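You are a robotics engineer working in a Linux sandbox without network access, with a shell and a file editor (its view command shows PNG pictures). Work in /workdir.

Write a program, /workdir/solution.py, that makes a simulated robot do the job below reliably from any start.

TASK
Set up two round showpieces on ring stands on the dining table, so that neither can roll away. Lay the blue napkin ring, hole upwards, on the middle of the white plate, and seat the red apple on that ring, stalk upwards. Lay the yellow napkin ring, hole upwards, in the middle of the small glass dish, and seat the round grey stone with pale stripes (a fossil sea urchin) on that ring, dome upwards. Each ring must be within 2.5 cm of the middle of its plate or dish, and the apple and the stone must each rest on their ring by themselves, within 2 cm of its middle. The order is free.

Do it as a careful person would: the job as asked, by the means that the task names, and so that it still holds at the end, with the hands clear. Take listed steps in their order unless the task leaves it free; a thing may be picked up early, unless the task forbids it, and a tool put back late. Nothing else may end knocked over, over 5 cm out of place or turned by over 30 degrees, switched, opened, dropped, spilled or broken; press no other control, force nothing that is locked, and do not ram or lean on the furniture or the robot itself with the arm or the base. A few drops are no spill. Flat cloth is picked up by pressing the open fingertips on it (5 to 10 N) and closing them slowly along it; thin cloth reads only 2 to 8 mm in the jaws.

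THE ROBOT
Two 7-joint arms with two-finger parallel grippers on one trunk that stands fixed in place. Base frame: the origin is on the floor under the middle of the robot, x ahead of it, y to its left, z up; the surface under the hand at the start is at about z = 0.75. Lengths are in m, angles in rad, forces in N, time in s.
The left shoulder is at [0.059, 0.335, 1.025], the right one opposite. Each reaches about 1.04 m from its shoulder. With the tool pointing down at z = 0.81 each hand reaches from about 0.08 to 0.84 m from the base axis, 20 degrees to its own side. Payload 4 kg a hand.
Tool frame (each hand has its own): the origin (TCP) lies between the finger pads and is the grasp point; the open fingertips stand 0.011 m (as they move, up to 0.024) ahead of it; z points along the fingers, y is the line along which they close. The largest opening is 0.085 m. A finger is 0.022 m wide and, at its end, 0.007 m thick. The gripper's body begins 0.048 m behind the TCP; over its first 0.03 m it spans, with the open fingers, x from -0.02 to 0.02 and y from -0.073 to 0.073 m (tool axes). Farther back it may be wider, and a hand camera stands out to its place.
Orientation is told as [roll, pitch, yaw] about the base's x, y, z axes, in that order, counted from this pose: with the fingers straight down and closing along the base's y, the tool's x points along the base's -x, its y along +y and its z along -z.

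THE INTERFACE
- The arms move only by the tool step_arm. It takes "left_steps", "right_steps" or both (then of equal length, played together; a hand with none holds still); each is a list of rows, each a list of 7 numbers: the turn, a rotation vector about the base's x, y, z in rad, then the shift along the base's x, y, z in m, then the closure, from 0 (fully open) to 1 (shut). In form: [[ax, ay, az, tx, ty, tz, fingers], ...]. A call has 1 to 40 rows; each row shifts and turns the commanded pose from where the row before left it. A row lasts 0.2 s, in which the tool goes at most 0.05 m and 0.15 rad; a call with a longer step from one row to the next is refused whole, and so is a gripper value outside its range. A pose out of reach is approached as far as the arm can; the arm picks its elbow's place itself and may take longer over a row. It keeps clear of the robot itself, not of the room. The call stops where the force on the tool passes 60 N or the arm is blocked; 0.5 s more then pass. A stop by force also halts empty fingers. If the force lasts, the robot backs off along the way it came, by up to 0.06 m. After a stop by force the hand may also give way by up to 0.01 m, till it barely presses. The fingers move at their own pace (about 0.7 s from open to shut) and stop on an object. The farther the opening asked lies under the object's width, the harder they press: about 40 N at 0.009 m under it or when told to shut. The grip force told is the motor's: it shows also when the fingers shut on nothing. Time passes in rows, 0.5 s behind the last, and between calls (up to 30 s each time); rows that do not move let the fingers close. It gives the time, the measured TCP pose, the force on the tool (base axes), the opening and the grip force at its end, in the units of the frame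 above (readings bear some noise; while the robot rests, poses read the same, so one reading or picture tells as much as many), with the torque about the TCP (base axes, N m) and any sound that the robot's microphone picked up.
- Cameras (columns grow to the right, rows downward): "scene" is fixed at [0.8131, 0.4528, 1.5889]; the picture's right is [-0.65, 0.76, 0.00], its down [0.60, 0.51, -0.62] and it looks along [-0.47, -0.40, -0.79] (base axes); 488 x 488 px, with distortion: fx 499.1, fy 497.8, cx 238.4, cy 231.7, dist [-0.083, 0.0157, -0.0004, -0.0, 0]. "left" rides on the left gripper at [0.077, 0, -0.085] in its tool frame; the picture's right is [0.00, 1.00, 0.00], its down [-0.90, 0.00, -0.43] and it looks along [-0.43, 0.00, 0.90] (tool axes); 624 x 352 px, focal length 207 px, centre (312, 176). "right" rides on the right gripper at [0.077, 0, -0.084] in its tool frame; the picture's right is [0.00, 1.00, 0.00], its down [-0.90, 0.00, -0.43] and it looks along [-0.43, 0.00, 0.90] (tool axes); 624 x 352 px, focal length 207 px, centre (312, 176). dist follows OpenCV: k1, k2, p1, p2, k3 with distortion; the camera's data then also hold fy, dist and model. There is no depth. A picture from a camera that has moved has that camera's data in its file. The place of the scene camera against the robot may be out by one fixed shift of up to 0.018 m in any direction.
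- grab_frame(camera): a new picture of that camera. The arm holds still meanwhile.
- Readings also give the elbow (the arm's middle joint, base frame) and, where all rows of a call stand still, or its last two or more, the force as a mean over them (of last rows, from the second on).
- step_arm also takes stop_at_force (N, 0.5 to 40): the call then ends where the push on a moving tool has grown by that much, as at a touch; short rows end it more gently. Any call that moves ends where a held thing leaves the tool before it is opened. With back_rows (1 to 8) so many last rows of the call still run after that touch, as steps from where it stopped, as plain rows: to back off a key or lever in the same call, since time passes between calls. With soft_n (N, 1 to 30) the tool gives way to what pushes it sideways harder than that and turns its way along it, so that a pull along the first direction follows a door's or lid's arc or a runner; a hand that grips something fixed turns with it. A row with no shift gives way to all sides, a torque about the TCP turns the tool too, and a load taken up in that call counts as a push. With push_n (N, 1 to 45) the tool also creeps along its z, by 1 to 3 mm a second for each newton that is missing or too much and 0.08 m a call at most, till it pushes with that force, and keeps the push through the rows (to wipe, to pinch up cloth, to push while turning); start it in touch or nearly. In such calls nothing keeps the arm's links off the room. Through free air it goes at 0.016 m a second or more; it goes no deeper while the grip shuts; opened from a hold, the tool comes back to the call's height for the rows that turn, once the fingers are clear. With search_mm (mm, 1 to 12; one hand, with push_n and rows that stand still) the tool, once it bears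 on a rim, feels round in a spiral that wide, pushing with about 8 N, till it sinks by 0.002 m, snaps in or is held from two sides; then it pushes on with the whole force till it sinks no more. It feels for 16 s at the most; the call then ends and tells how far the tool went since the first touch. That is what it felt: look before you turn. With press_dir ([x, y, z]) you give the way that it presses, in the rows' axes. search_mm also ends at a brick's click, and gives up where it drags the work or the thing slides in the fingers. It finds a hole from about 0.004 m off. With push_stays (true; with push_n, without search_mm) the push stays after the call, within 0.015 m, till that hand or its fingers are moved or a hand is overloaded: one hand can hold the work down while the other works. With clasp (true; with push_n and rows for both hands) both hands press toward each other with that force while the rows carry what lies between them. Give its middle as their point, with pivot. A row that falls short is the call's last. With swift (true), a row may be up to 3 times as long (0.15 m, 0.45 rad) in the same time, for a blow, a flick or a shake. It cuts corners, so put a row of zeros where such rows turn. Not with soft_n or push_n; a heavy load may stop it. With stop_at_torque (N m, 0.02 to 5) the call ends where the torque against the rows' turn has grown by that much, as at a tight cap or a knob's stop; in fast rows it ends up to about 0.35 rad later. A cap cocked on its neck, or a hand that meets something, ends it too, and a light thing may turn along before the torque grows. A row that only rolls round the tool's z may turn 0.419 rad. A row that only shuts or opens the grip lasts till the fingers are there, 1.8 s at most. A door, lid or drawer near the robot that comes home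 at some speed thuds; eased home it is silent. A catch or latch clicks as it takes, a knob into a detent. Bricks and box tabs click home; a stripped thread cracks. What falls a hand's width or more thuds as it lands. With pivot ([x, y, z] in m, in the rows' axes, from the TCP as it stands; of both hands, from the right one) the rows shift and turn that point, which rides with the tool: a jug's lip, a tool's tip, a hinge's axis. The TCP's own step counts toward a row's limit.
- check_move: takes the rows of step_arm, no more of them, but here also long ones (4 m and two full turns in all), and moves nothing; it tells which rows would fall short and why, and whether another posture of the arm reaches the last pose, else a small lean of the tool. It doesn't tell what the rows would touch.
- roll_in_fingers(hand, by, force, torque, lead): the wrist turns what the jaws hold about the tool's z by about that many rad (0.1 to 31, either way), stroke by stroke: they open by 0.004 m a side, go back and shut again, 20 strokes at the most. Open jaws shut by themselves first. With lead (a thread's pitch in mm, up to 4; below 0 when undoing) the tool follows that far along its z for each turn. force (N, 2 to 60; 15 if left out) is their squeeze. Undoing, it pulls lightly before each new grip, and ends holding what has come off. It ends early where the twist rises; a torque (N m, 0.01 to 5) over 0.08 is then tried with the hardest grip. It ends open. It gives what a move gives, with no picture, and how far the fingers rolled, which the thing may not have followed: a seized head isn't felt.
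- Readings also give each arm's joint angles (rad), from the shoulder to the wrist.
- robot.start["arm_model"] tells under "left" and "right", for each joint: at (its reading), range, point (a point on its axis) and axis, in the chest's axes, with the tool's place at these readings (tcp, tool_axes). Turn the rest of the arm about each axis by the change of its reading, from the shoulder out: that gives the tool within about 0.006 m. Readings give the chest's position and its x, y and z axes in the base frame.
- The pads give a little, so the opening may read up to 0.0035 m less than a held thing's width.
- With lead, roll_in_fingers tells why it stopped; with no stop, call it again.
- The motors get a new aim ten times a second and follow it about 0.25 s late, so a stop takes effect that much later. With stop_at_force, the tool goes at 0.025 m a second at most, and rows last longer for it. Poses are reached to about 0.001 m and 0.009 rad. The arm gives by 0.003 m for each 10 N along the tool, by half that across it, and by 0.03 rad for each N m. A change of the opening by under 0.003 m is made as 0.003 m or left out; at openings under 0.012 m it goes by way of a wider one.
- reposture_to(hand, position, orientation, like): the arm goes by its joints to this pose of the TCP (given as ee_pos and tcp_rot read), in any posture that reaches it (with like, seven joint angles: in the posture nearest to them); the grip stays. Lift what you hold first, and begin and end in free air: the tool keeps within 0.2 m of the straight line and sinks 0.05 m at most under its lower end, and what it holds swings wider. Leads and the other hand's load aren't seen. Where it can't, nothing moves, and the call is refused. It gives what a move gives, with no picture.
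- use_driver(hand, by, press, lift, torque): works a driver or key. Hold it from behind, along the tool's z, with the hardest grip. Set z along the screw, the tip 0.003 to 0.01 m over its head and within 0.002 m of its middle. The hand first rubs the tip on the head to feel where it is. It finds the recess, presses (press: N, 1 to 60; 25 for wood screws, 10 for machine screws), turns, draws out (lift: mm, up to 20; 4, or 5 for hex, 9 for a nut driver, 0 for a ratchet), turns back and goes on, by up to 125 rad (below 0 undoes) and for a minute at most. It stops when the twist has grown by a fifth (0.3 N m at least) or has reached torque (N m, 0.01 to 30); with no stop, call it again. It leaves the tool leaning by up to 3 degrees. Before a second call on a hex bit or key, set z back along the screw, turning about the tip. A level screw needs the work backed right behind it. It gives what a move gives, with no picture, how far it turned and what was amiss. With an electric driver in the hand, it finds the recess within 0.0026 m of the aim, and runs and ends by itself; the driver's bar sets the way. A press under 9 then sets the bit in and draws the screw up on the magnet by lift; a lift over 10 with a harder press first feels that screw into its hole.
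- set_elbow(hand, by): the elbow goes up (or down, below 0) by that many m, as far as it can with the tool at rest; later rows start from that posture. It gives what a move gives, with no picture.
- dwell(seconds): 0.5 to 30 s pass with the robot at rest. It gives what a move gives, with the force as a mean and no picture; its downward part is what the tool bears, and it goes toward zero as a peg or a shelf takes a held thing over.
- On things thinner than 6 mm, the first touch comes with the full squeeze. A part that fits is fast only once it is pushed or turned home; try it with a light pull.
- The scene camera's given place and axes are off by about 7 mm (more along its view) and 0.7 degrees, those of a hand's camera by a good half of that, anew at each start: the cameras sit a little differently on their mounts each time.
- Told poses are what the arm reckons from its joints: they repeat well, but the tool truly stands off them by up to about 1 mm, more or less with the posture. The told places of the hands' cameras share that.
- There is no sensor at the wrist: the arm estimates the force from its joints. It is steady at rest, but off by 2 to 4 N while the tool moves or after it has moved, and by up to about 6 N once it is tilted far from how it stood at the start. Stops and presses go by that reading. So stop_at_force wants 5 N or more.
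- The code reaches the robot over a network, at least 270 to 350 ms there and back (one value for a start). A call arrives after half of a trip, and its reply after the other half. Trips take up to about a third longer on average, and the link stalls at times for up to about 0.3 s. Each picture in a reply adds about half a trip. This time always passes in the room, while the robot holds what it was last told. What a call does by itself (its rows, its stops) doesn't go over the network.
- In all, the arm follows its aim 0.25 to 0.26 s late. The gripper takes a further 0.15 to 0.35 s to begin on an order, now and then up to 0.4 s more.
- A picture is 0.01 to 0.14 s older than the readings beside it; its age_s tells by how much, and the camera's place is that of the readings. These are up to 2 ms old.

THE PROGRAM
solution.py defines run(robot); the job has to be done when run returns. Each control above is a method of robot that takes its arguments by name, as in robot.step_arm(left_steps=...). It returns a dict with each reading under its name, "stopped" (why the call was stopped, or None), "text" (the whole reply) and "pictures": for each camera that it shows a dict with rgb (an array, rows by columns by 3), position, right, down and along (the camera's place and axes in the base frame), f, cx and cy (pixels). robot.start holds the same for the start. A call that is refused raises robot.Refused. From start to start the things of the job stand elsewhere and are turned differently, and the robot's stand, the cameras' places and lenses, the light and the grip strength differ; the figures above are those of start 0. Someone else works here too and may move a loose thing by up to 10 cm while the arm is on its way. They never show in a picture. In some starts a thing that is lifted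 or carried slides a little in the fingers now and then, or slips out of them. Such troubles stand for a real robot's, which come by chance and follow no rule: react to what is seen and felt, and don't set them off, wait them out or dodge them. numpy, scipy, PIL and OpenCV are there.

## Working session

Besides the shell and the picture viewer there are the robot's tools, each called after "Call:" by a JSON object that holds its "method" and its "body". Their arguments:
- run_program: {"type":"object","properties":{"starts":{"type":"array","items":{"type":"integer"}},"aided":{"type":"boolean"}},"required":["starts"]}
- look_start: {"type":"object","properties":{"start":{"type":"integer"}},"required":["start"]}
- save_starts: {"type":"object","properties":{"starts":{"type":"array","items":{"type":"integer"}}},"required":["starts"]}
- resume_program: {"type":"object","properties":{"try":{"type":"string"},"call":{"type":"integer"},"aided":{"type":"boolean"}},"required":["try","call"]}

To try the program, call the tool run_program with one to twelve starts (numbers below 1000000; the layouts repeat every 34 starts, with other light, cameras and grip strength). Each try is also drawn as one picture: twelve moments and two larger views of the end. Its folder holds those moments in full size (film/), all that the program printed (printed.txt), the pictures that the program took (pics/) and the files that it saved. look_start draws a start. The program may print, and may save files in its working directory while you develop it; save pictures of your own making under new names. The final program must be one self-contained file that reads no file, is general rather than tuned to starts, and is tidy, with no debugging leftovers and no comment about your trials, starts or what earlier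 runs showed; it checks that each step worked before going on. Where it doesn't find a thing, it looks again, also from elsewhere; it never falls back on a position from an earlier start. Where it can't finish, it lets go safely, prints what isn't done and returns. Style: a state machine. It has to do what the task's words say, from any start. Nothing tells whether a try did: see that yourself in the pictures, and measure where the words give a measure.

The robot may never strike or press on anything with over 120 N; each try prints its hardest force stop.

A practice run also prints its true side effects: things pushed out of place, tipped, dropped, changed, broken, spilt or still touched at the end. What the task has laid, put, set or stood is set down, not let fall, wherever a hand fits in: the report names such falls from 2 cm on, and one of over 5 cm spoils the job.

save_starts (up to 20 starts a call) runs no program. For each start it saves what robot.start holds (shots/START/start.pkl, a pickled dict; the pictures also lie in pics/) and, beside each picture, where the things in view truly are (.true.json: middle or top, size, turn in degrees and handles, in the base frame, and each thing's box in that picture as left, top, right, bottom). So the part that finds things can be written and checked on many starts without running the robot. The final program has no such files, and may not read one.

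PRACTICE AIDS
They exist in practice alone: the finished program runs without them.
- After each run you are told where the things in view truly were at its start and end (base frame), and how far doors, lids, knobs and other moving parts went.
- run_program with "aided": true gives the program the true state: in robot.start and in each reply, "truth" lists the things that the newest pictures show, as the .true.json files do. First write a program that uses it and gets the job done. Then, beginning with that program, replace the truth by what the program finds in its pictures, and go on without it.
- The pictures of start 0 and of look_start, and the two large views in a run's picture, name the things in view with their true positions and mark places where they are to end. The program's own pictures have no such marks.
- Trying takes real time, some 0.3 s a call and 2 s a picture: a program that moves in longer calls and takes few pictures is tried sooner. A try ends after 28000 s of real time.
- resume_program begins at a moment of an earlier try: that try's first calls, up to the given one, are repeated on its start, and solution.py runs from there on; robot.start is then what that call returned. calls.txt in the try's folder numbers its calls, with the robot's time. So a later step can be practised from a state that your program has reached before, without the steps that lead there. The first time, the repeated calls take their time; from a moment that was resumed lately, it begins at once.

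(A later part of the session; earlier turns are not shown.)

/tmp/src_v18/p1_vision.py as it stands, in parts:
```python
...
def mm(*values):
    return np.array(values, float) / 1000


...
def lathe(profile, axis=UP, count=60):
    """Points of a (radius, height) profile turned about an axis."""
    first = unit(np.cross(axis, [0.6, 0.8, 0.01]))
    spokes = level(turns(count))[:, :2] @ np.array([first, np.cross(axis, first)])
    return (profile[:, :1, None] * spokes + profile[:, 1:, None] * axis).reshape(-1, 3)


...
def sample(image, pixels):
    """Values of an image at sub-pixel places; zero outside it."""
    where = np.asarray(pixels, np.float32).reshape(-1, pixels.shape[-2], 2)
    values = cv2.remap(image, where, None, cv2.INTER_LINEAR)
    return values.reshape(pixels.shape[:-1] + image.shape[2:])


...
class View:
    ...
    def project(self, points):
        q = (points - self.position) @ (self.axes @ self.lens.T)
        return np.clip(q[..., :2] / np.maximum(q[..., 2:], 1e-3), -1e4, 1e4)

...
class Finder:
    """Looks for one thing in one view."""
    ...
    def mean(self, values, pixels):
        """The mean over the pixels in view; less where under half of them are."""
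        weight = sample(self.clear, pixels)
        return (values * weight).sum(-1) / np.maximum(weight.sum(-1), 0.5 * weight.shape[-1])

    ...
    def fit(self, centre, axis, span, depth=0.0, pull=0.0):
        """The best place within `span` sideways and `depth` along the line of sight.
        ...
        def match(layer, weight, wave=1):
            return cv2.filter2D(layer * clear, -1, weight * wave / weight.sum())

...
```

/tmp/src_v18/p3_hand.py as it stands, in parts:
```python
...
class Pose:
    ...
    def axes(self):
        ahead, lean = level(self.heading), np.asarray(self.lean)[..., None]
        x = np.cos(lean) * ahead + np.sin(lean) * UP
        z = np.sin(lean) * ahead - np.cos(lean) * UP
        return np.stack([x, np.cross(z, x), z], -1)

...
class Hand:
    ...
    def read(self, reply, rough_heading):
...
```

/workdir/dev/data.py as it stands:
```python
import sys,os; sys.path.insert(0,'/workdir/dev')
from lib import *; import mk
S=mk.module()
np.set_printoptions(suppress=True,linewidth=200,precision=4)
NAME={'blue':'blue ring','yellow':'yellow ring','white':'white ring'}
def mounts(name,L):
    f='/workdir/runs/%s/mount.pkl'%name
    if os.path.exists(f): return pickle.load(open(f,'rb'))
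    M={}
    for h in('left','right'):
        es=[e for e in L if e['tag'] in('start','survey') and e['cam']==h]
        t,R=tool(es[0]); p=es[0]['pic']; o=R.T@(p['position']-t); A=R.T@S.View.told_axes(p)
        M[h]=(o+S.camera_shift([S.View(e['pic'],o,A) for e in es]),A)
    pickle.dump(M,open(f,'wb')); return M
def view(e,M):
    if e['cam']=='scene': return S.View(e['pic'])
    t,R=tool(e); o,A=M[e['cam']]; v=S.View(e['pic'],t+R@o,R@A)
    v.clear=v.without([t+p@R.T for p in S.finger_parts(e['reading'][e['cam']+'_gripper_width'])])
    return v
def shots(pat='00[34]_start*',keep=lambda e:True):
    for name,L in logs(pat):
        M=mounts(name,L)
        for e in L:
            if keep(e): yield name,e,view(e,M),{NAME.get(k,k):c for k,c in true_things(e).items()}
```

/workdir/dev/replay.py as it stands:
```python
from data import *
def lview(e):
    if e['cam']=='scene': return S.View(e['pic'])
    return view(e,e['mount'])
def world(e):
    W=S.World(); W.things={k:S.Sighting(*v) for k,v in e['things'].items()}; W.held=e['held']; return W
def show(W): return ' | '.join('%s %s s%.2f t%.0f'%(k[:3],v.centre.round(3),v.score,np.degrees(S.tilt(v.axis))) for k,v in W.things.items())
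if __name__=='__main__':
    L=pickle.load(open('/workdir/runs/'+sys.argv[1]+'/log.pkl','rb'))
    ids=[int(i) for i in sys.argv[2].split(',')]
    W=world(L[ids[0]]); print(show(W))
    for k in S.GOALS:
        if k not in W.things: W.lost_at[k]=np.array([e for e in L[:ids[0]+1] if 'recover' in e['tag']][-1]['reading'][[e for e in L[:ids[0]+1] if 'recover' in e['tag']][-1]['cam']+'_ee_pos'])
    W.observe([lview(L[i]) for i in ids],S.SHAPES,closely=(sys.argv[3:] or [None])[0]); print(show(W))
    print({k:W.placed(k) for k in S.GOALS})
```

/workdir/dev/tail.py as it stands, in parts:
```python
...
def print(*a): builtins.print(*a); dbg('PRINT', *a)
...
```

```bash
cd /workdir; grep -nE "PRINT|plan|^SEARCH|^REVIEW|GONE" runs/023_start83/out.txt | grep -v reposture | sed -E 's/ +/ /g' | cut -c1-140 | head -50; echo; grep -nE "PRINT|plan|^SEARCH|^REVIEW|GONE" runs/023_start84/out.txt | grep -v reposture | sed -E 's/ +/ /g' | cut -c1-140 | head -40
```

```text
7: plan blue ring -> plate right pick [ 5. 10.] place [39. 10.]
20:PRINT FORCED DROP blue ring [ 0.452 -0.107 0.813]
22:PRINT CARRY: nothing is left between the fingers
29: plan blue ring -> plate right pick [29. 10.] place [40. 10.]
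57: plan apple -> blue ring left pick [-43. 5.] place [-41. 5.]
70:PRINT FORCED DROP apple [0.53 0.048 0.837]
72:PRINT CARRY: nothing is left between the fingers
79: plan apple -> blue ring left pick [-21. 10.] place [-41. 10.]
90:PRINT #30 inspected n5 0.1s apple:[0.522 0.041 0.801] s0.79 t21 e[2 2 2]/14 [-0.21 -0.29 0.93]
93: plan apple -> [ 0.42 -0.22 0.75] right pick [51. 25.] place [18. 5.]
107: #34 obs 1.9s blue ring:GONE
119:SEARCH
132:PRINT #44 inspected n5 3.1s blue:[ 0.452 -0.009 0.77 ] s0.45 t0 e[0 0 2]/0 [0. 0. 1.]
134: plan apple -> blue ring right pick [18. 10.] place [40. 10.]
137: #45 obs 1.4s apple:[ 0.417 -0.222 0.782] s0.79 t0 e[ 1 -1 -1]/0 | blue ring:GONE
139:SEARCH
153:PRINT #53 inspected n5 2.8s blue:[ 0.452 -0.009 0.77 ] s0.44 t0 e[0 0 2]/0 [0. 0. 1.]
155: plan apple -> blue ring right pick [18. 10.] place [40. 10.]
158: #54 obs 0.8s apple:[ 0.416 -0.222 0.782] s0.81 t0 e[ 0 -1 -1]/0 | blue ring:GONE
160:SEARCH
172:PRINT #62 inspected n5 2.8s blue:[ 0.451 -0.008 0.771] s0.44 t0 e[-1 1 3]/0 [0. 0. 1.]
174: plan apple -> blue ring right pick [18. 10.] place [40. 10.]
177: #63 obs 1.1s apple:[ 0.417 -0.222 0.782] s0.80 t0 e[ 1 -1 -1]/0 | blue ring:GONE
179:SEARCH
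192:PRINT #71 inspected n5 2.8s blue:[ 0.452 -0.009 0.77 ] s0.46 t0 e[0 0 2]/0 [0. 0. 1.]
194: plan apple -> blue ring right pick [18. 10.] place [40. 10.]
197: #72 obs 1.4s apple:[ 0.417 -0.222 0.782] s0.78 t0 e[ 1 -1 -1]/0 | blue ring:GONE
199:SEARCH
212:PRINT #80 inspected n5 2.9s blue:[ 0.452 -0.009 0.77 ] s0.46 t0 e[0 0 2]/0 [0. 0. 1.]
214: plan apple -> blue ring right pick [18. 10.] place [40. 10.]
217: #81 obs 1.5s apple:[ 0.417 -0.222 0.782] s0.79 t0 e[ 1 -1 -1]/0 | blue ring:GONE
219:SEARCH
232:PRINT #89 inspected n5 4.0s blue:[ 0.451 -0.008 0.771] s0.43 t0 e[-1 1 3]/0 [0. 0. 1.]
234: plan apple -> blue ring right pick [18. 10.] place [40. 10.]
237: #90 obs 1.5s apple:[ 0.417 -0.222 0.782] s0.80 t0 e[ 1 -1 -1]/0 | blue ring:GONE
239:SEARCH
252:PRINT #98 inspected n5 3.9s blue:[ 0.452 -0.009 0.771] s0.44 t0 e[0 0 3]/0 [0. 0. 1.]
254: plan apple -> blue ring right pick [18. 10.] place [40. 10.]
257: #99 obs 1.7s apple:[ 0.417 -0.222 0.782] s0.78 t0 e[ 1 -1 -1]/0 | blue ring:GONE
259:SEARCH
272:PRINT #107 inspected n5 3.9s blue:[ 0.452 -0.009 0.77 ] s0.45 t0 e[0 0 2]/0 [0. 0. 1.]
274: plan apple -> blue ring right pick [18. 10.] place [40. 10.]
277: #108 obs 0.8s apple:[ 0.417 -0.222 0.782] s0.81 t0 e[ 1 -1 -1]/0 | blue ring:GONE
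279:SEARCH
292:PRINT #116 inspected n5 3.8s blue:[ 0.452 -0.009 0.77 ] s0.46 t0 e[0 0 2]/0 [0. 0. 1.]
294: plan apple -> blue ring right pick [18. 10.] place [40. 10.]
297: #117 obs 1.6s apple:[ 0.417 -0.222 0.782] s0.80 t0 e[ 1 -1 -1]/0 | blue ring:GONE
299:SEARCH
312:PRINT #125 inspected n5 3.9s blue:[ 0.452 -0.009 0.77 ] s0.45 t0 e[0 0 2]/0 [0. 0. 1.]
314: plan apple -> blue ring right pick [18. 10.] place [40. 10.]

7: plan blue ring -> plate right pick [ 5. 10.] place [39. 10.]
14: plan blue ring -> plate right pick [16. 10.] place [39. 10.]
28:PRINT FORCED DROP blue ring [ 0.455 -0.03 0.886]
30:PRINT CARRY: nothing is left between the fingers
36: plan blue ring -> plate right pick [85. 10.] place [39. 10.]
64: plan apple -> blue ring left pick [-44. 0.] place [-41. 0.]
77:PRINT FORCED DROP apple [0.533 0.046 0.837]
79:PRINT CARRY: nothing is left between the fingers
86: plan apple -> blue ring left pick [-16. 10.] place [-41. 10.]
97:PRINT #32 inspected n5 0.1s apple:[0.578 0.07 0.79 ] s0.73 t48 e[-1 0 -1]/51 [0.7 0.23 0.67]
99: plan apple -> [0.5 0.22 0.75] left pick [ 21. -20.] place [-15. 25.]
125: plan apple -> blue ring left pick [-15. 10.] place [-41. 10.]
138:PRINT FORCED DROP apple [0.455 0.009 0.836]
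140:PRINT CARRY: nothing is left between the fingers
147: plan apple -> [0.42 0.22 0.75] left pick [-75. 10.] place [-18. 10.]
158:PRINT #48 inspected n4 0.6s apple:[0.426 0.039 0.794] s0.74 t90 e[-1 -1 2]/80 [-0.2 0.98 0. ]
160: plan apple -> [0.5 0.22 0.75] left pick [-75. 55.] place [-51. -35.]
186: plan blue ring -> plate left pick [-105. 10.] place [-41. 10.]
213: plan apple -> blue ring left pick [ 9. 10.] place [-41. 10.]
240: plan yellow ring -> dish left pick [-2. 0.] place [-19. 0.]
267: plan stone -> yellow ring left pick [-30. 15.] place [-19. 15.]
280:PRINT FORCED DROP stone [0.649 0.118 0.822]
282:PRINT CARRY: nothing is left between the fingers
295:PRINT #85 inspected n5 12.4s stone:[0.638 0.109 0.775] s0.60 t78 e[-1 1 -1]/74 [-0.1 -0.97 0.22]
297: plan stone -> [0.54 0.22 0.75] left pick [-105. 25.] place [11. 55.]
325: plan stone -> yellow ring left pick [-3. 15.] place [-42. 15.]
352:REVIEW
357:PRINT Done: the blue ring stands on the plate.
358:PRINT Done: the apple stands on the blue ring.
359:PRINT Done: the yellow ring stands on the dish.
360:PRINT Done: the stone stands on the yellow ring.
```

```bash
cd /workdir; python3 - <<'E'
import glob,re
for d in sorted(glob.glob('runs/0[012]*_start*')):
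    try: t=open(d+'/out.txt').read().split('\n')
    except: continue
    for i,l in enumerate(t):
        if 'nothing is left' in l and not any('FORCED' in x for x in t[i-4:i]):
            g=max(j for j in range(i) if t[j]=='GRASP'); p=max(j for j in range(i) if t[j].startswith('  plan'))
            mv=[re.match(r' +([\d.]+) \w n(\d+) (\[.*?\])',x) for x in t[g:i]]; mv=[m for m in mv if m]
            print(d[5:],t[p][7:24],mv[0].group(3),'->',mv[-1].group(3),'dt %.1f'%(float(mv[-1].group(1))-float(mv[0].group(1))),len(mv),re.sub(r'.*w [\d.]+ [\d.]+','',t[i-1])[:40])
E
```

```text
008_start12 yellow ring -> di [0.6085 0.3065 0.7781] -> [0.6078 0.307  0.8529] dt 2.0 2  stopped in row 4 (left hand): the held 
008_start12 stone -> yellow r [ 0.8147 -0.0668  0.7768] -> [ 0.8148 -0.0659  0.8261] dt 2.1 2  stopped in row 3 (left hand): the held 
008_start12 stone -> yellow r [ 0.808  -0.0555  0.7762] -> [ 0.8083 -0.0559  0.8253] dt 2.1 2  stopped in row 3 (left hand): the held 
008_start12 stone -> yellow r [ 0.8159 -0.0206  0.7764] -> [ 0.8153 -0.0211  0.8263] dt 2.0 2  stopped in row 3 (left hand): the held 
011_start12 yellow ring -> di [0.5746 0.3623 0.7786] -> [0.6696 0.2123 0.8197] dt 4.3 3  stopped in row 10 (left hand): the held
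011_start6 yellow ring -> di [0.3543 0.2495 0.779 ] -> [0.4991 0.1874 0.905 ] dt 5.3 3  stopped in row 9 (left hand): the held 
012_start13 yellow ring -> di [0.6192 0.1889 0.7778] -> [0.6193 0.189  0.8249] dt 2.2 2  
012_start13 yellow ring -> di [0.6163 0.1787 0.7782] -> [0.6489 0.1427 0.8219] dt 3.3 3  
012_start13 yellow ring -> [0 [0.6748 0.1379 0.7933] -> [0.6747 0.1385 0.8352] dt 1.9 2  
013_start11 stone -> yellow r [0.667  0.0325 0.7756] -> [0.6669 0.0326 0.82  ] dt 2.3 2  stopped in row 3 (left hand): the held 
014_start13 stone -> [ 0.74 - [0.6992 0.1593 0.7901] -> [0.6984 0.1596 0.8302] dt 2.0 2  stopped in row 3 (right hand): the held
014_start14 stone -> yellow r [ 0.6681 -0.0179  0.7771] -> [ 0.6681 -0.0181  0.8202] dt 2.3 2  stopped in row 3 (left hand): the held 
014_start14 stone -> yellow r [0.6979 0.263  0.7764] -> [0.6413 0.1406 0.821 ] dt 4.3 3  stopped in row 7 (left hand): the held 
014_start15 stone -> yellow r [ 0.6691 -0.0169  0.7769] -> [ 0.6691 -0.0169  0.8219] dt 2.9 2  stopped in row 4 (left hand): the held 
015_start13 blue ring -> plat [ 0.4924 -0.0212  0.7839] -> [ 0.4928 -0.021   0.8011] dt 1.7 2  
015_start18 yellow ring -> [0 [0.6384 0.1348 0.7823] -> [0.6383 0.135  0.8362] dt 2.5 2  stopped in row 4 (left hand): the held 
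017_start40 stone -> yellow r [ 0.6611 -0.0833  0.7769] -> [ 0.6609 -0.0829  0.8202] dt 1.9 2  
017_start40 stone -> yellow r [0.5311 0.2192 0.7765] -> [0.604  0.1597 0.82  ] dt 3.9 3  stopped in row 6 (left hand): the held 
017_start40 stone -> yellow r [0.5765 0.1982 0.7761] -> [0.6434 0.1291 0.8207] dt 3.8 3  stopped in row 5 (left hand): the held 
017_start41 yellow ring -> di [0.6217 0.2097 0.7783] -> [0.6215 0.2093 0.8233] dt 2.0 2  
017_start52 stone -> yellow r [0.6434 0.0163 0.7767] -> [0.6435 0.0163 0.8206] dt 2.1 2  stopped in row 3 (left hand): the held 
019_start41 blue ring -> plat [ 0.416  -0.2218  0.778 ] -> [ 0.4304 -0.1352  0.812 ] dt 3.8 3  stopped in row 5 (right hand): the held
020_start80 yellow ring -> di [0.6096 0.3077 0.7779] -> [0.6751 0.2236 0.8217] dt 3.9 3  stopped in row 6 (left hand): the held 
022_start114 stone -> yellow r [ 0.8163 -0.0675  0.7767] -> [ 0.8162 -0.0678  0.8197] dt 2.0 2  stopped in row 3 (left hand): the held 
022_start78 stone -> [0.62 0. [0.6421 0.0924 0.7901] -> [0.629  0.1822 0.8294] dt 3.8 3  stopped in row 6 (left hand): the held 
022_start78 stone -> [0.5  0. [0.6143 0.1649 0.7898] -> [0.6145 0.1648 0.826 ] dt 1.9 2  
022_start78 stone -> yellow r [0.5805 0.337  0.7765] -> [0.6067 0.2631 0.8203] dt 4.3 3  stopped in row 5 (left hand): the held 
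022_start78 stone -> yellow r [0.5867 0.3095 0.7768] -> [0.5862 0.3094 0.8208] dt 2.0 2  stopped in row 3 (left hand): the held 
022_start79 stone -> [ 0.66 - [0.7643 0.0561 0.7797] -> [0.7134 0.0258 0.8058] dt 4.9 3  stopped in row 8 (right hand): the held
023_start79 stone -> yellow r [0.6516 0.0487 0.7755] -> [0.6333 0.1777 0.8205] dt 4.6 3  stopped in row 7 (left hand): the held 
```

```bash
cd /workdir; python3 - <<'E'
import sys; sys.path.insert(0,'dev')
from replay import *
L=pickle.load(open('runs/023_start83/log.pkl','rb'))
ims=[]; c=np.array([0.452,-0.009,0.768])
for i in (24,34,40,41,42,43,44,45):
    e=L[i]; v=lview(e); u=v.project(c); half=0.07*v.lens[0,0]/((c-v.position)@v.axes[:,2]); k=100/half
    M=np.array([[k,0,100-k*u[0]],[0,k,100-k*u[1]]]); w=lambda a:cv2.warpAffine(a,M,(200,200),flags=cv2.INTER_CUBIC)
    cl=(255*np.dstack([v.colours['blue'],v.colours['yellow'],v.colours['red']])).astype(np.uint8)
    ims.append(np.vstack([w(e['pic']['rgb'][...,::-1]),w(cl)])); print(i,e['cam'],round(S.Finder(v,'blue ring',v.clear).fit(c,S.UP,0.003).score,2),S.sample(v.smooth,v.project(c+S.lathe(S.mm((19.5,13))))).mean(0).round(),S.sample(v.smooth,v.project(c+S.lathe(S.mm((45,-13))))).mean(0).round())
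cv2.imwrite('dev/m1.png',np.hstack(ims))
E
```

```text
24 left 0.58 [166. 155. 160.] [254. 210. 172.]
34 right 0.3 [74. 72. 77.] [144. 131. 105.]
40 right 0.62 [140. 126. 136.] [255. 220. 173.]
41 right 0.51 [180. 164. 161.] [254. 228. 182.]
42 right 0.41 [222. 186. 172.] [255. 228. 192.]
43 right 0.48 [163. 147. 153.] [255. 222. 176.]
44 right 0.37 [167. 150. 151.] [255. 228. 181.]
45 right 0.39 [153. 141. 147.] [245. 212. 171.]
```

View /workdir/dev/m1.png

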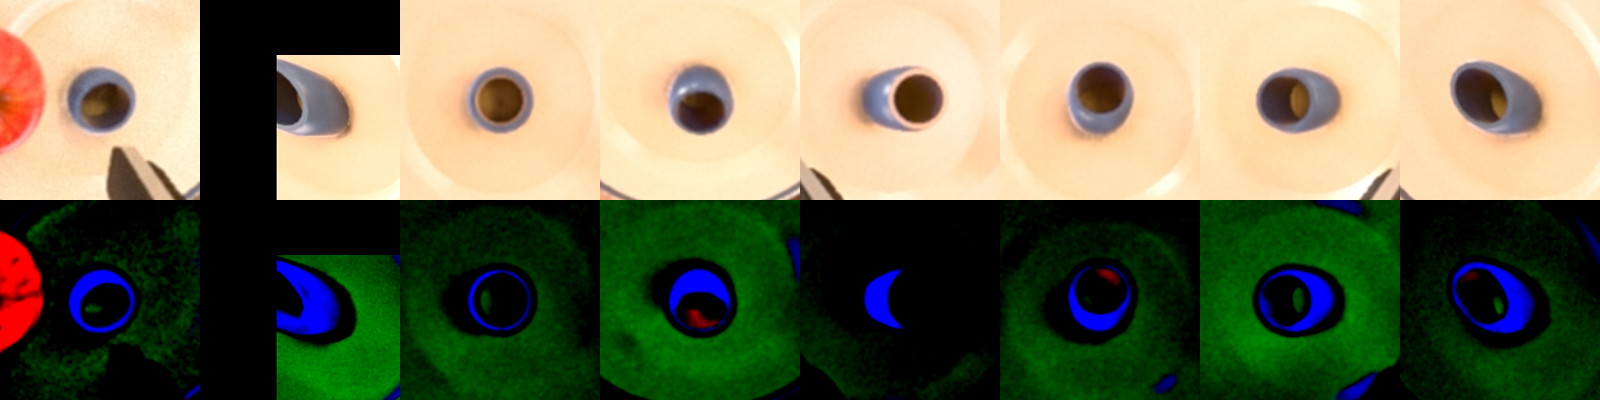

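```bash
cd /workdir; ls; wc -l src/*.py; cat src/p1_vision.py
```

```text
dev
pics
runs
shots
solution.py
src
start0
  416 src/p1_vision.py
  214 src/p2_world.py
  204 src/p3_hand.py
  109 src/p4_plan.py
  386 src/p5_job.py
 1329 total
"""Seat an apple and a fossil sea urchin on napkin rings, on a plate and in a dish.

Every thing on the table is a solid of revolution that is found by fitting its
outline to a picture. A state machine picks the next errand from what was last
seen, carries it out with one hand, and looks again before it goes on.
"""
from collections import Counter
from dataclasses import dataclass, replace
from enum import Enum, auto

import cv2
import numpy as np
from scipy.spatial.transform import Rotation

UP = np.array([0.0, 0.0, 1.0])
TABLE = 0.75
CELL = 0.002
# The area that is searched, as points at the table's height; columns run along x and rows along y.
CELLS = np.dstack(np.meshgrid(np.arange(0.22, 1.0, CELL), np.arange(-0.7, 0.7, CELL), TABLE))


# ---------------------------------------------------------------- geometry

def mm(*values):
    return np.array(values, float) / 1000


def unit(v):
    return v / np.maximum(np.linalg.norm(v, axis=-1, keepdims=True), 1e-9)


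def level(heading):
    return np.stack([np.cos(heading), np.sin(heading), np.zeros_like(heading)], -1)


def turns(count):
    return np.linspace(0, 2 * np.pi, count, endpoint=False)


def lattice(*axes):
    return np.stack(np.meshgrid(*axes, indexing="ij"), -1).reshape(-1, len(axes))


def square(span, count):
    steps = np.linspace(-span, span, count)
    return lattice(steps, steps, [0])


def ramp(value, low, high):
    return np.clip((value - low) / (high - low), 0, 1)


def gap(a, b):
    """Distance between two points as seen from above."""
    return np.linalg.norm((a - b)[..., :2], axis=-1)


def tilt(axis):
    return np.arccos(np.clip(axis[..., 2], -1, 1))


def cone(axis, degrees, count):
    """Directions at these angles from an axis."""
    angles = np.radians(degrees)
    return lathe(np.column_stack([np.sin(angles), np.cos(angles)]), axis, count)


def lathe(profile, axis=UP, count=60):
    """Points of a (radius, height) profile turned about an axis."""
    first = unit(np.cross(axis, [0.6, 0.8, 0.01]))
    spokes = level(turns(count))[:, :2] @ np.array([first, np.cross(axis, first)])
    return (profile[:, :1, None] * spokes + profile[:, 1:, None] * axis).reshape(-1, 3)


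# ---------------------------------------------------------------- the things

@dataclass(frozen=True, eq=False)
class Shape:
    """A solid of revolution, as (radius, height) pairs about its middle."""
    kind: str
    colour: str
    body: np.ndarray
    circles: tuple = ()     # further edges that show from above
    waist: float = 0.0      # height at which it is gripped
    bite: float = 0.006     # how far the fingertips reach beyond the waist
    least: float = 0.52     # the score from which it counts as found

    @property
    def radius(self):
        return self.body[:, 0].max()

    @property
    def half_height(self):
        return -self.body[:, 1].min()


RING = mm((21.2, -13), (22.7, -9), (23.5, -3), (23.5, 3), (22.7, 9), (21.2, 13))
RING_HOLE = (mm((16.5, 13)),)
APPLE = mm((20, -32.5), (29.5, -28), (34.5, -17), (37, -4), (37, 4), (34.5, 17), (29, 28), (20, 32.5))
STONE = mm((17.8, -13.5), (21.1, -7), (18, 3), (14, 8), (8.5, 12), (3.5, 14))
STONE_STRIPED = mm((20, -2), (18.8, 1.5), (17.5, 4.5), (14.5, 8), (11, 11), (8, 12.5))
STONE_BASE = mm((3, -13.5), (7, -13.5), (10.5, -13.5), (13.5, -13.5))
SHAPES = {
    "plate": Shape("vessel", "pale", mm((55, -11), (116, 9)), (mm((108, 8)),)),
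    "dish": Shape("vessel", "pale", mm((28, -16), (60, 16))),
    "mug": Shape("vessel", "pale", mm((42, -50), (43, 50)), (mm((43, 50)),), least=0.46),
    "apple": Shape("piece", "red", APPLE, waist=0.0035, bite=0.012),
    "stone": Shape("piece", "striped", STONE, waist=-0.007, least=0.48),
    "blue ring": Shape("ring", "blue", RING, RING_HOLE),
    "yellow ring": Shape("ring", "yellow", RING, RING_HOLE),
    "white ring": Shape("ring", "pale", RING, RING_HOLE),
}
# Inner surfaces, as (radius, height over the table) pairs.
BOWLS = {"plate": mm((70, 5), (82, 15), (116, 22)), "dish": mm((32, 4), (60, 32))}
HANDLE = mm((56, 32), (64, 32), (72, 30), (78, 20), (78, 5), (78, -10), (75, -24), (66, -30), (56, -30))
FRONT_TO_BACK = ("mug", "apple", "stone", "blue ring", "yellow ring", "white ring", "dish", "plate")
# What goes onto what. The apple has left the dish before the yellow ring is laid there.
GOALS = {"blue ring": "plate", "apple": "blue ring", "yellow ring": "dish", "stone": "yellow ring"}
UPRIGHT = 0.3           # a smaller tilt counts as none
CENTRED = 0.012         # a smaller offset counts as in the middle
NEARBY = 0.15           # how far from its last place a thing is looked for first


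@dataclass(frozen=True, eq=False)
class Sighting:
    centre: np.ndarray
    axis: np.ndarray
    score: float = 0.0
    distance: float = 0.0   # from the camera that saw it
    checked: bool = False   # the axis has been seen, not just assumed

    @property
    def tipped(self):
        return tilt(self.axis) > UPRIGHT


# ---------------------------------------------------------------- pictures

def sample(image, pixels):
    """Values of an image at sub-pixel places; zero outside it."""
    where = np.asarray(pixels, np.float32).reshape(-1, pixels.shape[-2], 2)
    values = cv2.remap(image, where, None, cv2.INTER_LINEAR)
    return values.reshape(pixels.shape[:-1] + image.shape[2:])


def slopes(tones):
    """Edge power in an image, as a vector at twice the edge normal's angle."""
    gx = cv2.Scharr(tones, cv2.CV_32F, 1, 0, scale=1 / 32)
    gy = cv2.Scharr(tones, cv2.CV_32F, 0, 1, scale=1 / 32)
    return cv2.merge([(gx * gx - gy * gy).sum(2), 2 * (gx * gy).sum(2)])


class View:
    """One picture with its camera, its edges and its colour classes."""

    def __init__(self, picture, position=None, axes=None):
        self.exact = position is not None   # the camera's place has been calibrated
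        self.position = picture["position"] if position is None else position
        self.axes = self.told_axes(picture) if axes is None else axes
        self.lens = np.array([[picture["f"], 0, picture["cx"] - 0.5],
                              [0, picture.get("fy", picture["f"]), picture["cy"] - 0.5],
                              [0, 0, 1]])
        rgb = np.ascontiguousarray(picture["rgb"])
        if "dist" in picture:
            rgb = cv2.undistort(rgb, self.lens, np.array(picture["dist"], float))
        self.smooth = cv2.GaussianBlur(rgb.astype(np.float32), (0, 0), 0.7)

        r, g, b = cv2.split(self.smooth)
        mean = (r + g + b) / 3 + 20
        self.shade = np.log(g + b + 20)
        self.colours = {
            "red": ramp((r - 2 * g + b) / mean, 0.35, 0.7),
            "yellow": ramp(1.5 * g - 0.5 * r - b, 25, 50),
            "blue": ramp((b - r) / mean, -0.15, 0.05),
            "pale": np.log(b + 20) / 0.4,
            "striped": self.shade,
        }
        self.vivid = np.max([self.colours["red"], self.colours["yellow"], ramp((b - r) / mean, 0.1, 0.3)], 0)

        r, g, b = cv2.split(16 * np.sqrt(self.smooth))
        self.tones = cv2.merge([(r + g + b) / 3, 1.2 * (r - g), 0.7 * (r + g) - 1.4 * b])
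        self.slopes = slopes(self.tones)

        self.clear = np.zeros(rgb.shape[:2], np.float32)    # 1 where nothing is in the way
        self.clear[2:-2, 2:-2] = 1

    @staticmethod
    def told_axes(picture):
        columns = np.column_stack([picture["right"], picture["down"], picture["along"]])
        return Rotation.from_matrix(columns).as_matrix()

    def project(self, points):
        q = (points - self.position) @ (self.axes @ self.lens.T)
        return np.clip(q[..., :2] / np.maximum(q[..., 2:], 1e-3), -1e4, 1e4)

    def edge(self, pixels, normals):
        """How well an edge with these normals shows at the pixels, from 0 to 1."""
        u, v = normals.T
        found = sample(self.slopes, pixels)
        power = found[..., 0] * (u * u - v * v) + found[..., 1] * 2 * u * v
        strength = np.sqrt(np.maximum(power, 0))
        return strength / (strength + 10)

    def contour(self, offsets, centre, count):
        """Evenly spread points of a solid's outline, and their outward normals in the picture."""
        pixels = self.project(centre + offsets)
        hull = cv2.convexHull(pixels.astype(np.float32), returnPoints=False).ravel()
        hull = np.append(hull, hull[0])
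        run = np.append(0, np.cumsum(np.linalg.norm(np.diff(pixels[hull], axis=0), axis=1)))
        stops = np.linspace(0, run[-1], count, endpoint=False)
        points = np.column_stack([np.interp(stops, run, part) for part in offsets[hull].T])
        pixels = self.project(centre + points)
        along = unit(np.roll(pixels, -1, 0) - np.roll(pixels, 1, 0))
        return points, along[:, ::-1] * [1, -1]

    def without(self, solids):
        """The mask of clear pixels with the outlines of these point sets taken out."""
        clear = self.clear.copy()
        for points in solids:
            if np.all((points - self.position) @ self.axes[:, 2] > 0.005):
                hull = cv2.convexHull(np.round(self.project(points)).astype(np.int32))
                cv2.fillConvexPoly(clear, hull, 0)
                cv2.polylines(clear, [hull], True, 0, 3)
        return clear

    def even(self):
        """Which cells of the area show a surface without edges."""
        tones = cv2.GaussianBlur(self.from_above(self.tones, TABLE), (0, 0), 1)
        return (np.linalg.norm(slopes(tones), axis=2) < 30) & (self.from_above(self.clear, TABLE) > 0.5)

    def from_above(self, image, height):
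        """The image laid on a level plane, with one pixel for each cell."""
        corner = np.append(CELLS[0, 0, :2], height) - self.position
        warp = self.lens @ self.axes.T @ np.column_stack([[CELL, 0, 0], [0, CELL, 0], corner])
        return cv2.warpPerspective(image, warp, CELLS.shape[1::-1], flags=cv2.INTER_LINEAR | cv2.WARP_INVERSE_MAP)


class Finder:
    """Looks for one thing in one view."""

    def __init__(self, view, name, clear):
        self.view, self.name, self.clear = view, name, clear
        self.shape = SHAPES[name]
        self.colour = view.colours[self.shape.colour]

    def showing(self, centre, axis=UP):
        """The share of the thing's outline that is in plain view; a grazing view from afar does not count."""
        sight = centre - self.view.position
        if sight @ self.view.axes[:, 2] < 0.05 or -sight[2] < 0.4 * (np.linalg.norm(sight) - 0.11):
            return 0.0
        points, _ = self.view.contour(lathe(self.shape.body, axis), centre, 48)
        return sample(self.clear, self.view.project(centre + points)).mean()

    def mean(self, values, pixels):
        """The mean over the pixels in view; less where under half of them are."""
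        weight = sample(self.clear, pixels)
        return (values * weight).sum(-1) / np.maximum(weight.sum(-1), 0.5 * weight.shape[-1])

    def scores(self, centres, axis):
        """How well the thing would explain the picture at each of these neighbouring places."""
        view, middle = self.view, centres.mean(0)
        edges = []
        for profile in (*self.shape.circles, self.shape.body):
            points, normals = view.contour(lathe(profile, axis), middle, 56)
            pixels = view.project(centres[:, None] + points)
            edges.append(self.mean(view.edge(pixels, normals), pixels))
        size = view.lens[0, 0] * self.shape.radius / np.linalg.norm(middle - view.position)
        step = normals * max(1.5, 0.12 * size)
        if self.shape.colour == "striped":
            grey = ramp(self.mean(sample(view.vivid, pixels - step), pixels), 0.6, 0.2)
            look = grey * (self.stripes(centres, axis) + self.flat_base(centres, axis))
        else:
            contrast = sample(self.colour, pixels - step) - sample(self.colour, pixels + step)
            look = self.mean(np.clip(contrast, -1, 1), pixels)
        return np.sqrt(np.mean(edges, 0) * np.maximum(look, 0.01))

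    def stripes(self, centres, axis):
        """How clearly five pale stripes run down the stone's dome, where that faces the camera."""
        points = lathe(STONE_STRIPED, axis)
        facing = ramp(unit(points - self.shape.waist * axis) @ unit(self.view.position - centres.mean(0)), 0.1, 0.5)
        pixels = self.view.project(centres[:, None] + points)
        shade = sample(self.view.shade, pixels).reshape(len(centres), -1, 60)
        rise = shade - np.maximum(np.roll(shade, 4, -1), np.roll(shade, -4, -1))
        weight = facing * sample(self.clear, pixels) * (1 - sample(self.view.vivid, pixels))
        rise = weight * np.tanh(rise / 0.08).reshape(len(centres), -1)
        return (rise.reshape(len(centres), -1, 12).sum(1) / (facing.reshape(-1, 12).sum(0) + 2)).max(-1)

    def flat_base(self, centres, axis):
        """How clearly the stone's base shows as an even disc, if it faces the camera."""
        view = self.view
        facing = ramp(axis @ unit(centres.mean(0) - view.position), 0.2, 0.9)
        if not facing:
            return 0.0
        points, normals = view.contour(lathe(self.shape.body[:1], axis), centres.mean(0), 40)
        border = view.project(centres[:, None] + points)
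        disc = view.project(centres[:, None] + lathe(STONE_BASE, axis, 24))
        spread = np.linalg.norm(sample(view.tones, disc).std(-2), axis=-1)
        plain = ramp(spread, 11, 3) * (1 - sample(view.vivid, disc).mean(-1))
        return 1.3 * facing * plain * self.mean(view.edge(border, normals), border)

    def fit(self, centre, axis, span, depth=0.0, pull=0.0):
        """The best place within `span` sideways and `depth` along the line of sight.

        With `pull`, a place loses that much score for each metre that it lies off the given one.
        """
        given, ray = centre, unit(centre - self.view.position)
        moves = np.array([[span, 0, 0], [0, span, 0], depth * ray])
        for count in (11, 5, 5):
            steps = np.linspace(-1, 1, count)
            centres = centre + lattice(steps, steps, np.linspace(-1, 1, 5) if depth else [0]) @ moves
            scores = self.scores(centres, axis) - pull * np.linalg.norm(centres - given, axis=1)
            centre = centres[np.argmax(scores)]
            moves *= np.array([2 / (count - 1), 2 / (count - 1), 0.5])[:, None]
        return Sighting(centre, axis, scores.max(), np.linalg.norm(centre - self.view.position))

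    def end(self, centre):
        """The apple's end that faces the camera: its direction, how plainly it shows, and its russet.

        That is positive for the stalk's brown hollow, and negative for the calyx, a green speck on red.
        """
        facing = unit(self.view.position - centre)
        axes = cone(facing, np.arange(0, 55, 3), 48)
        circles = lathe(mm((3, 0), (6, 0), (15, 0)), facing, 24)
        pixels = self.view.project(centre + 0.022 * axes[:, None] + circles)
        r, g, b = sample(self.view.smooth, pixels).reshape(len(axes), 3, -1, 3).transpose(3, 0, 1, 2) + 10
        core, _, skin = np.maximum(r - g + b, 1).transpose(1, 0, 2)
        dip = np.log(np.percentile(skin, 25, axis=1) / core.mean(1)) * sample(self.clear, pixels).min(1)
        best = np.argmax(dip)
        r, g, b = r[best], g[best], b[best]
        russet = np.mean((g[1] - b[1]) / (abs(r[1] - b[1]) + 10) + np.log(g[1] / r[1] * r[0] / g[0]) / 4) - 0.11
        return axes[best], ramp(dip[best], 0.25, 0.45) * ramp(axes[best] @ facing, 0.55, 1), russet

    def handle(self, centre):
        """How clearly a handle stands out from the mug near this place, on each side."""
        centre = self.fit(centre, UP, 0.005 if self.view.exact else 0.03).centre
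        pixels = self.view.project(centre + lathe(HANDLE)).reshape(len(HANDLE), -1, 2)
        pale = sample(self.colour, pixels)
        rise = np.clip(pale - np.maximum(np.roll(pale, 4, 1), np.roll(pale, -4, 1)), -1, 1)
        return (rise * sample(self.view.without([centre + lathe(self.shape.body)]), pixels)).mean(0)

    def candidates(self, fell_at=None):
        """Likely places: rims of pale things, patches of a strong colour, the hub of the stone's stripes.

        A stone that fell may hide its stripes, and is sought as a round patch of edges near that place.
        """
        view, shape = self.view, self.shape
        striped = shape.colour == "striped" and fell_at is None
        rim, rise = shape.body[-1] if striped or shape.colour == "pale" else (shape.radius, 0.005)
        height = TABLE + shape.half_height + rise
        clear = view.from_above(self.clear, height)
        if shape.colour == "striped":
            clear *= 1 - view.from_above(cv2.dilate(view.vivid, np.ones((3, 3))), height)
        reach = int(shape.radius / CELL) + 8
        y, x = np.mgrid[-reach:reach + 1, -reach:reach + 1] * CELL
        radius, angle = np.hypot(x, y), np.arctan2(y, x)

        def match(layer, weight, wave=1):
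            return cv2.filter2D(layer * clear, -1, weight * wave / weight.sum())

        def patch(layer):
            return match(layer, radius < rim) - match(layer, radius > rim + 0.005)

        if striped:
            lines = cv2.morphologyEx(view.from_above(view.shade, height), cv2.MORPH_TOPHAT, np.ones((5, 5)))
            lines, band = ramp(lines, 0.03, 0.2), (radius > rim) & (radius < 0.75 * shape.radius)
            response = np.hypot(match(lines, band, np.cos(5 * angle)), match(lines, band, np.sin(5 * angle)))
        elif shape.colour in ("pale", "striped"):
            found = slopes(view.from_above(view.tones, height))
            strength = np.sqrt(np.linalg.norm(found, axis=2)) + 1e-3
            straight, slanted = np.moveaxis(found, 2, 0) / (strength * (strength + 10))
            band = np.exp(-((radius - rim) / 0.003) ** 2)
            response = match(straight, band, np.cos(2 * angle)) + match(slanted, band, np.sin(2 * angle))
            if fell_at is not None:
                response += patch(strength / (strength + 10))
                response *= gap(CELLS, fell_at) < NEARBY
        else:
            response = patch(view.from_above(self.colour, height))
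        peaks = (response >= cv2.dilate(response, np.ones((11, 11)))) & (response > 0.03)
        best = np.argsort(-response[peaks])[:12 if striped else 6]
        return CELLS[peaks][best] + shape.half_height * UP


def meet(finders, centre, axis, span):
    """Fit a thing in each view, and put it where the lines of sight to these fits meet."""
    fits = [finder.fit(centre, axis, span, 0.008) for finder in finders]
    rays = [unit(seen.centre - finder.view.position) for seen, finder in zip(fits, finders)]
    weights = [(seen.score ** 2 + 1e-6) * (1.01 * np.eye(3) - np.outer(ray, ray)) for seen, ray in zip(fits, rays)]
    centre = np.linalg.solve(sum(weights), sum(weight @ seen.centre for weight, seen in zip(weights, fits)))
    score = np.mean([finder.scores(centre + square(0.002, 5), axis).max() for finder in finders])
    return Sighting(centre, axis, score, min(seen.distance for seen in fits))


def best_axis(finders, centre, axes, span):
    """The best sighting near a place with one of these axes."""
    around = centre + square(span, 9)
    likely = sorted(axes, key=lambda axis: -sum(finder.scores(around, axis).max() for finder in finders))
    return max((meet(finders, centre, axis, span) for axis in likely[:8]), key=lambda seen: seen.score)


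def orient(finders, seen):
    """The sighting with the axis that the views agree on; upright unless another is clearly better."""
    name, upright = finders[0].name, meet(finders, seen.centre, UP, 0.008)
    if name == "apple":
        ends, plainness, russet = map(np.array, zip(*(finder.end(upright.centre) for finder in finders)))
        axes = ends[[np.argmax(plainness)]] if plainness.max() > 0.2 else level(turns(32))
        best = best_axis(finders, upright.centre, axes, 0.006)
        best = replace(best, axis=np.copysign(1, (plainness * russet) @ ends @ best.axis) * best.axis)
        return best if best.tipped else upright
    tilts = np.arange(22.5, 181 if name == "stone" else 91, 22.5)
    axes = np.vstack([cone(UP, [angle], int(1 + 16 * np.sin(np.radians(angle)))) for angle in tilts])
    best = best_axis(finders, seen.centre, axes, 0.012)
    for spread in (10, 5):
        best = best_axis(finders, best.centre, [best.axis, *cone(best.axis, [spread], 8)], 0.004)
    if name != "stone":
        best = replace(best, axis=np.copysign(1, best.axis[2]) * best.axis)
    return best if best.tipped and best.score > upright.score + 0.03 else upright
```

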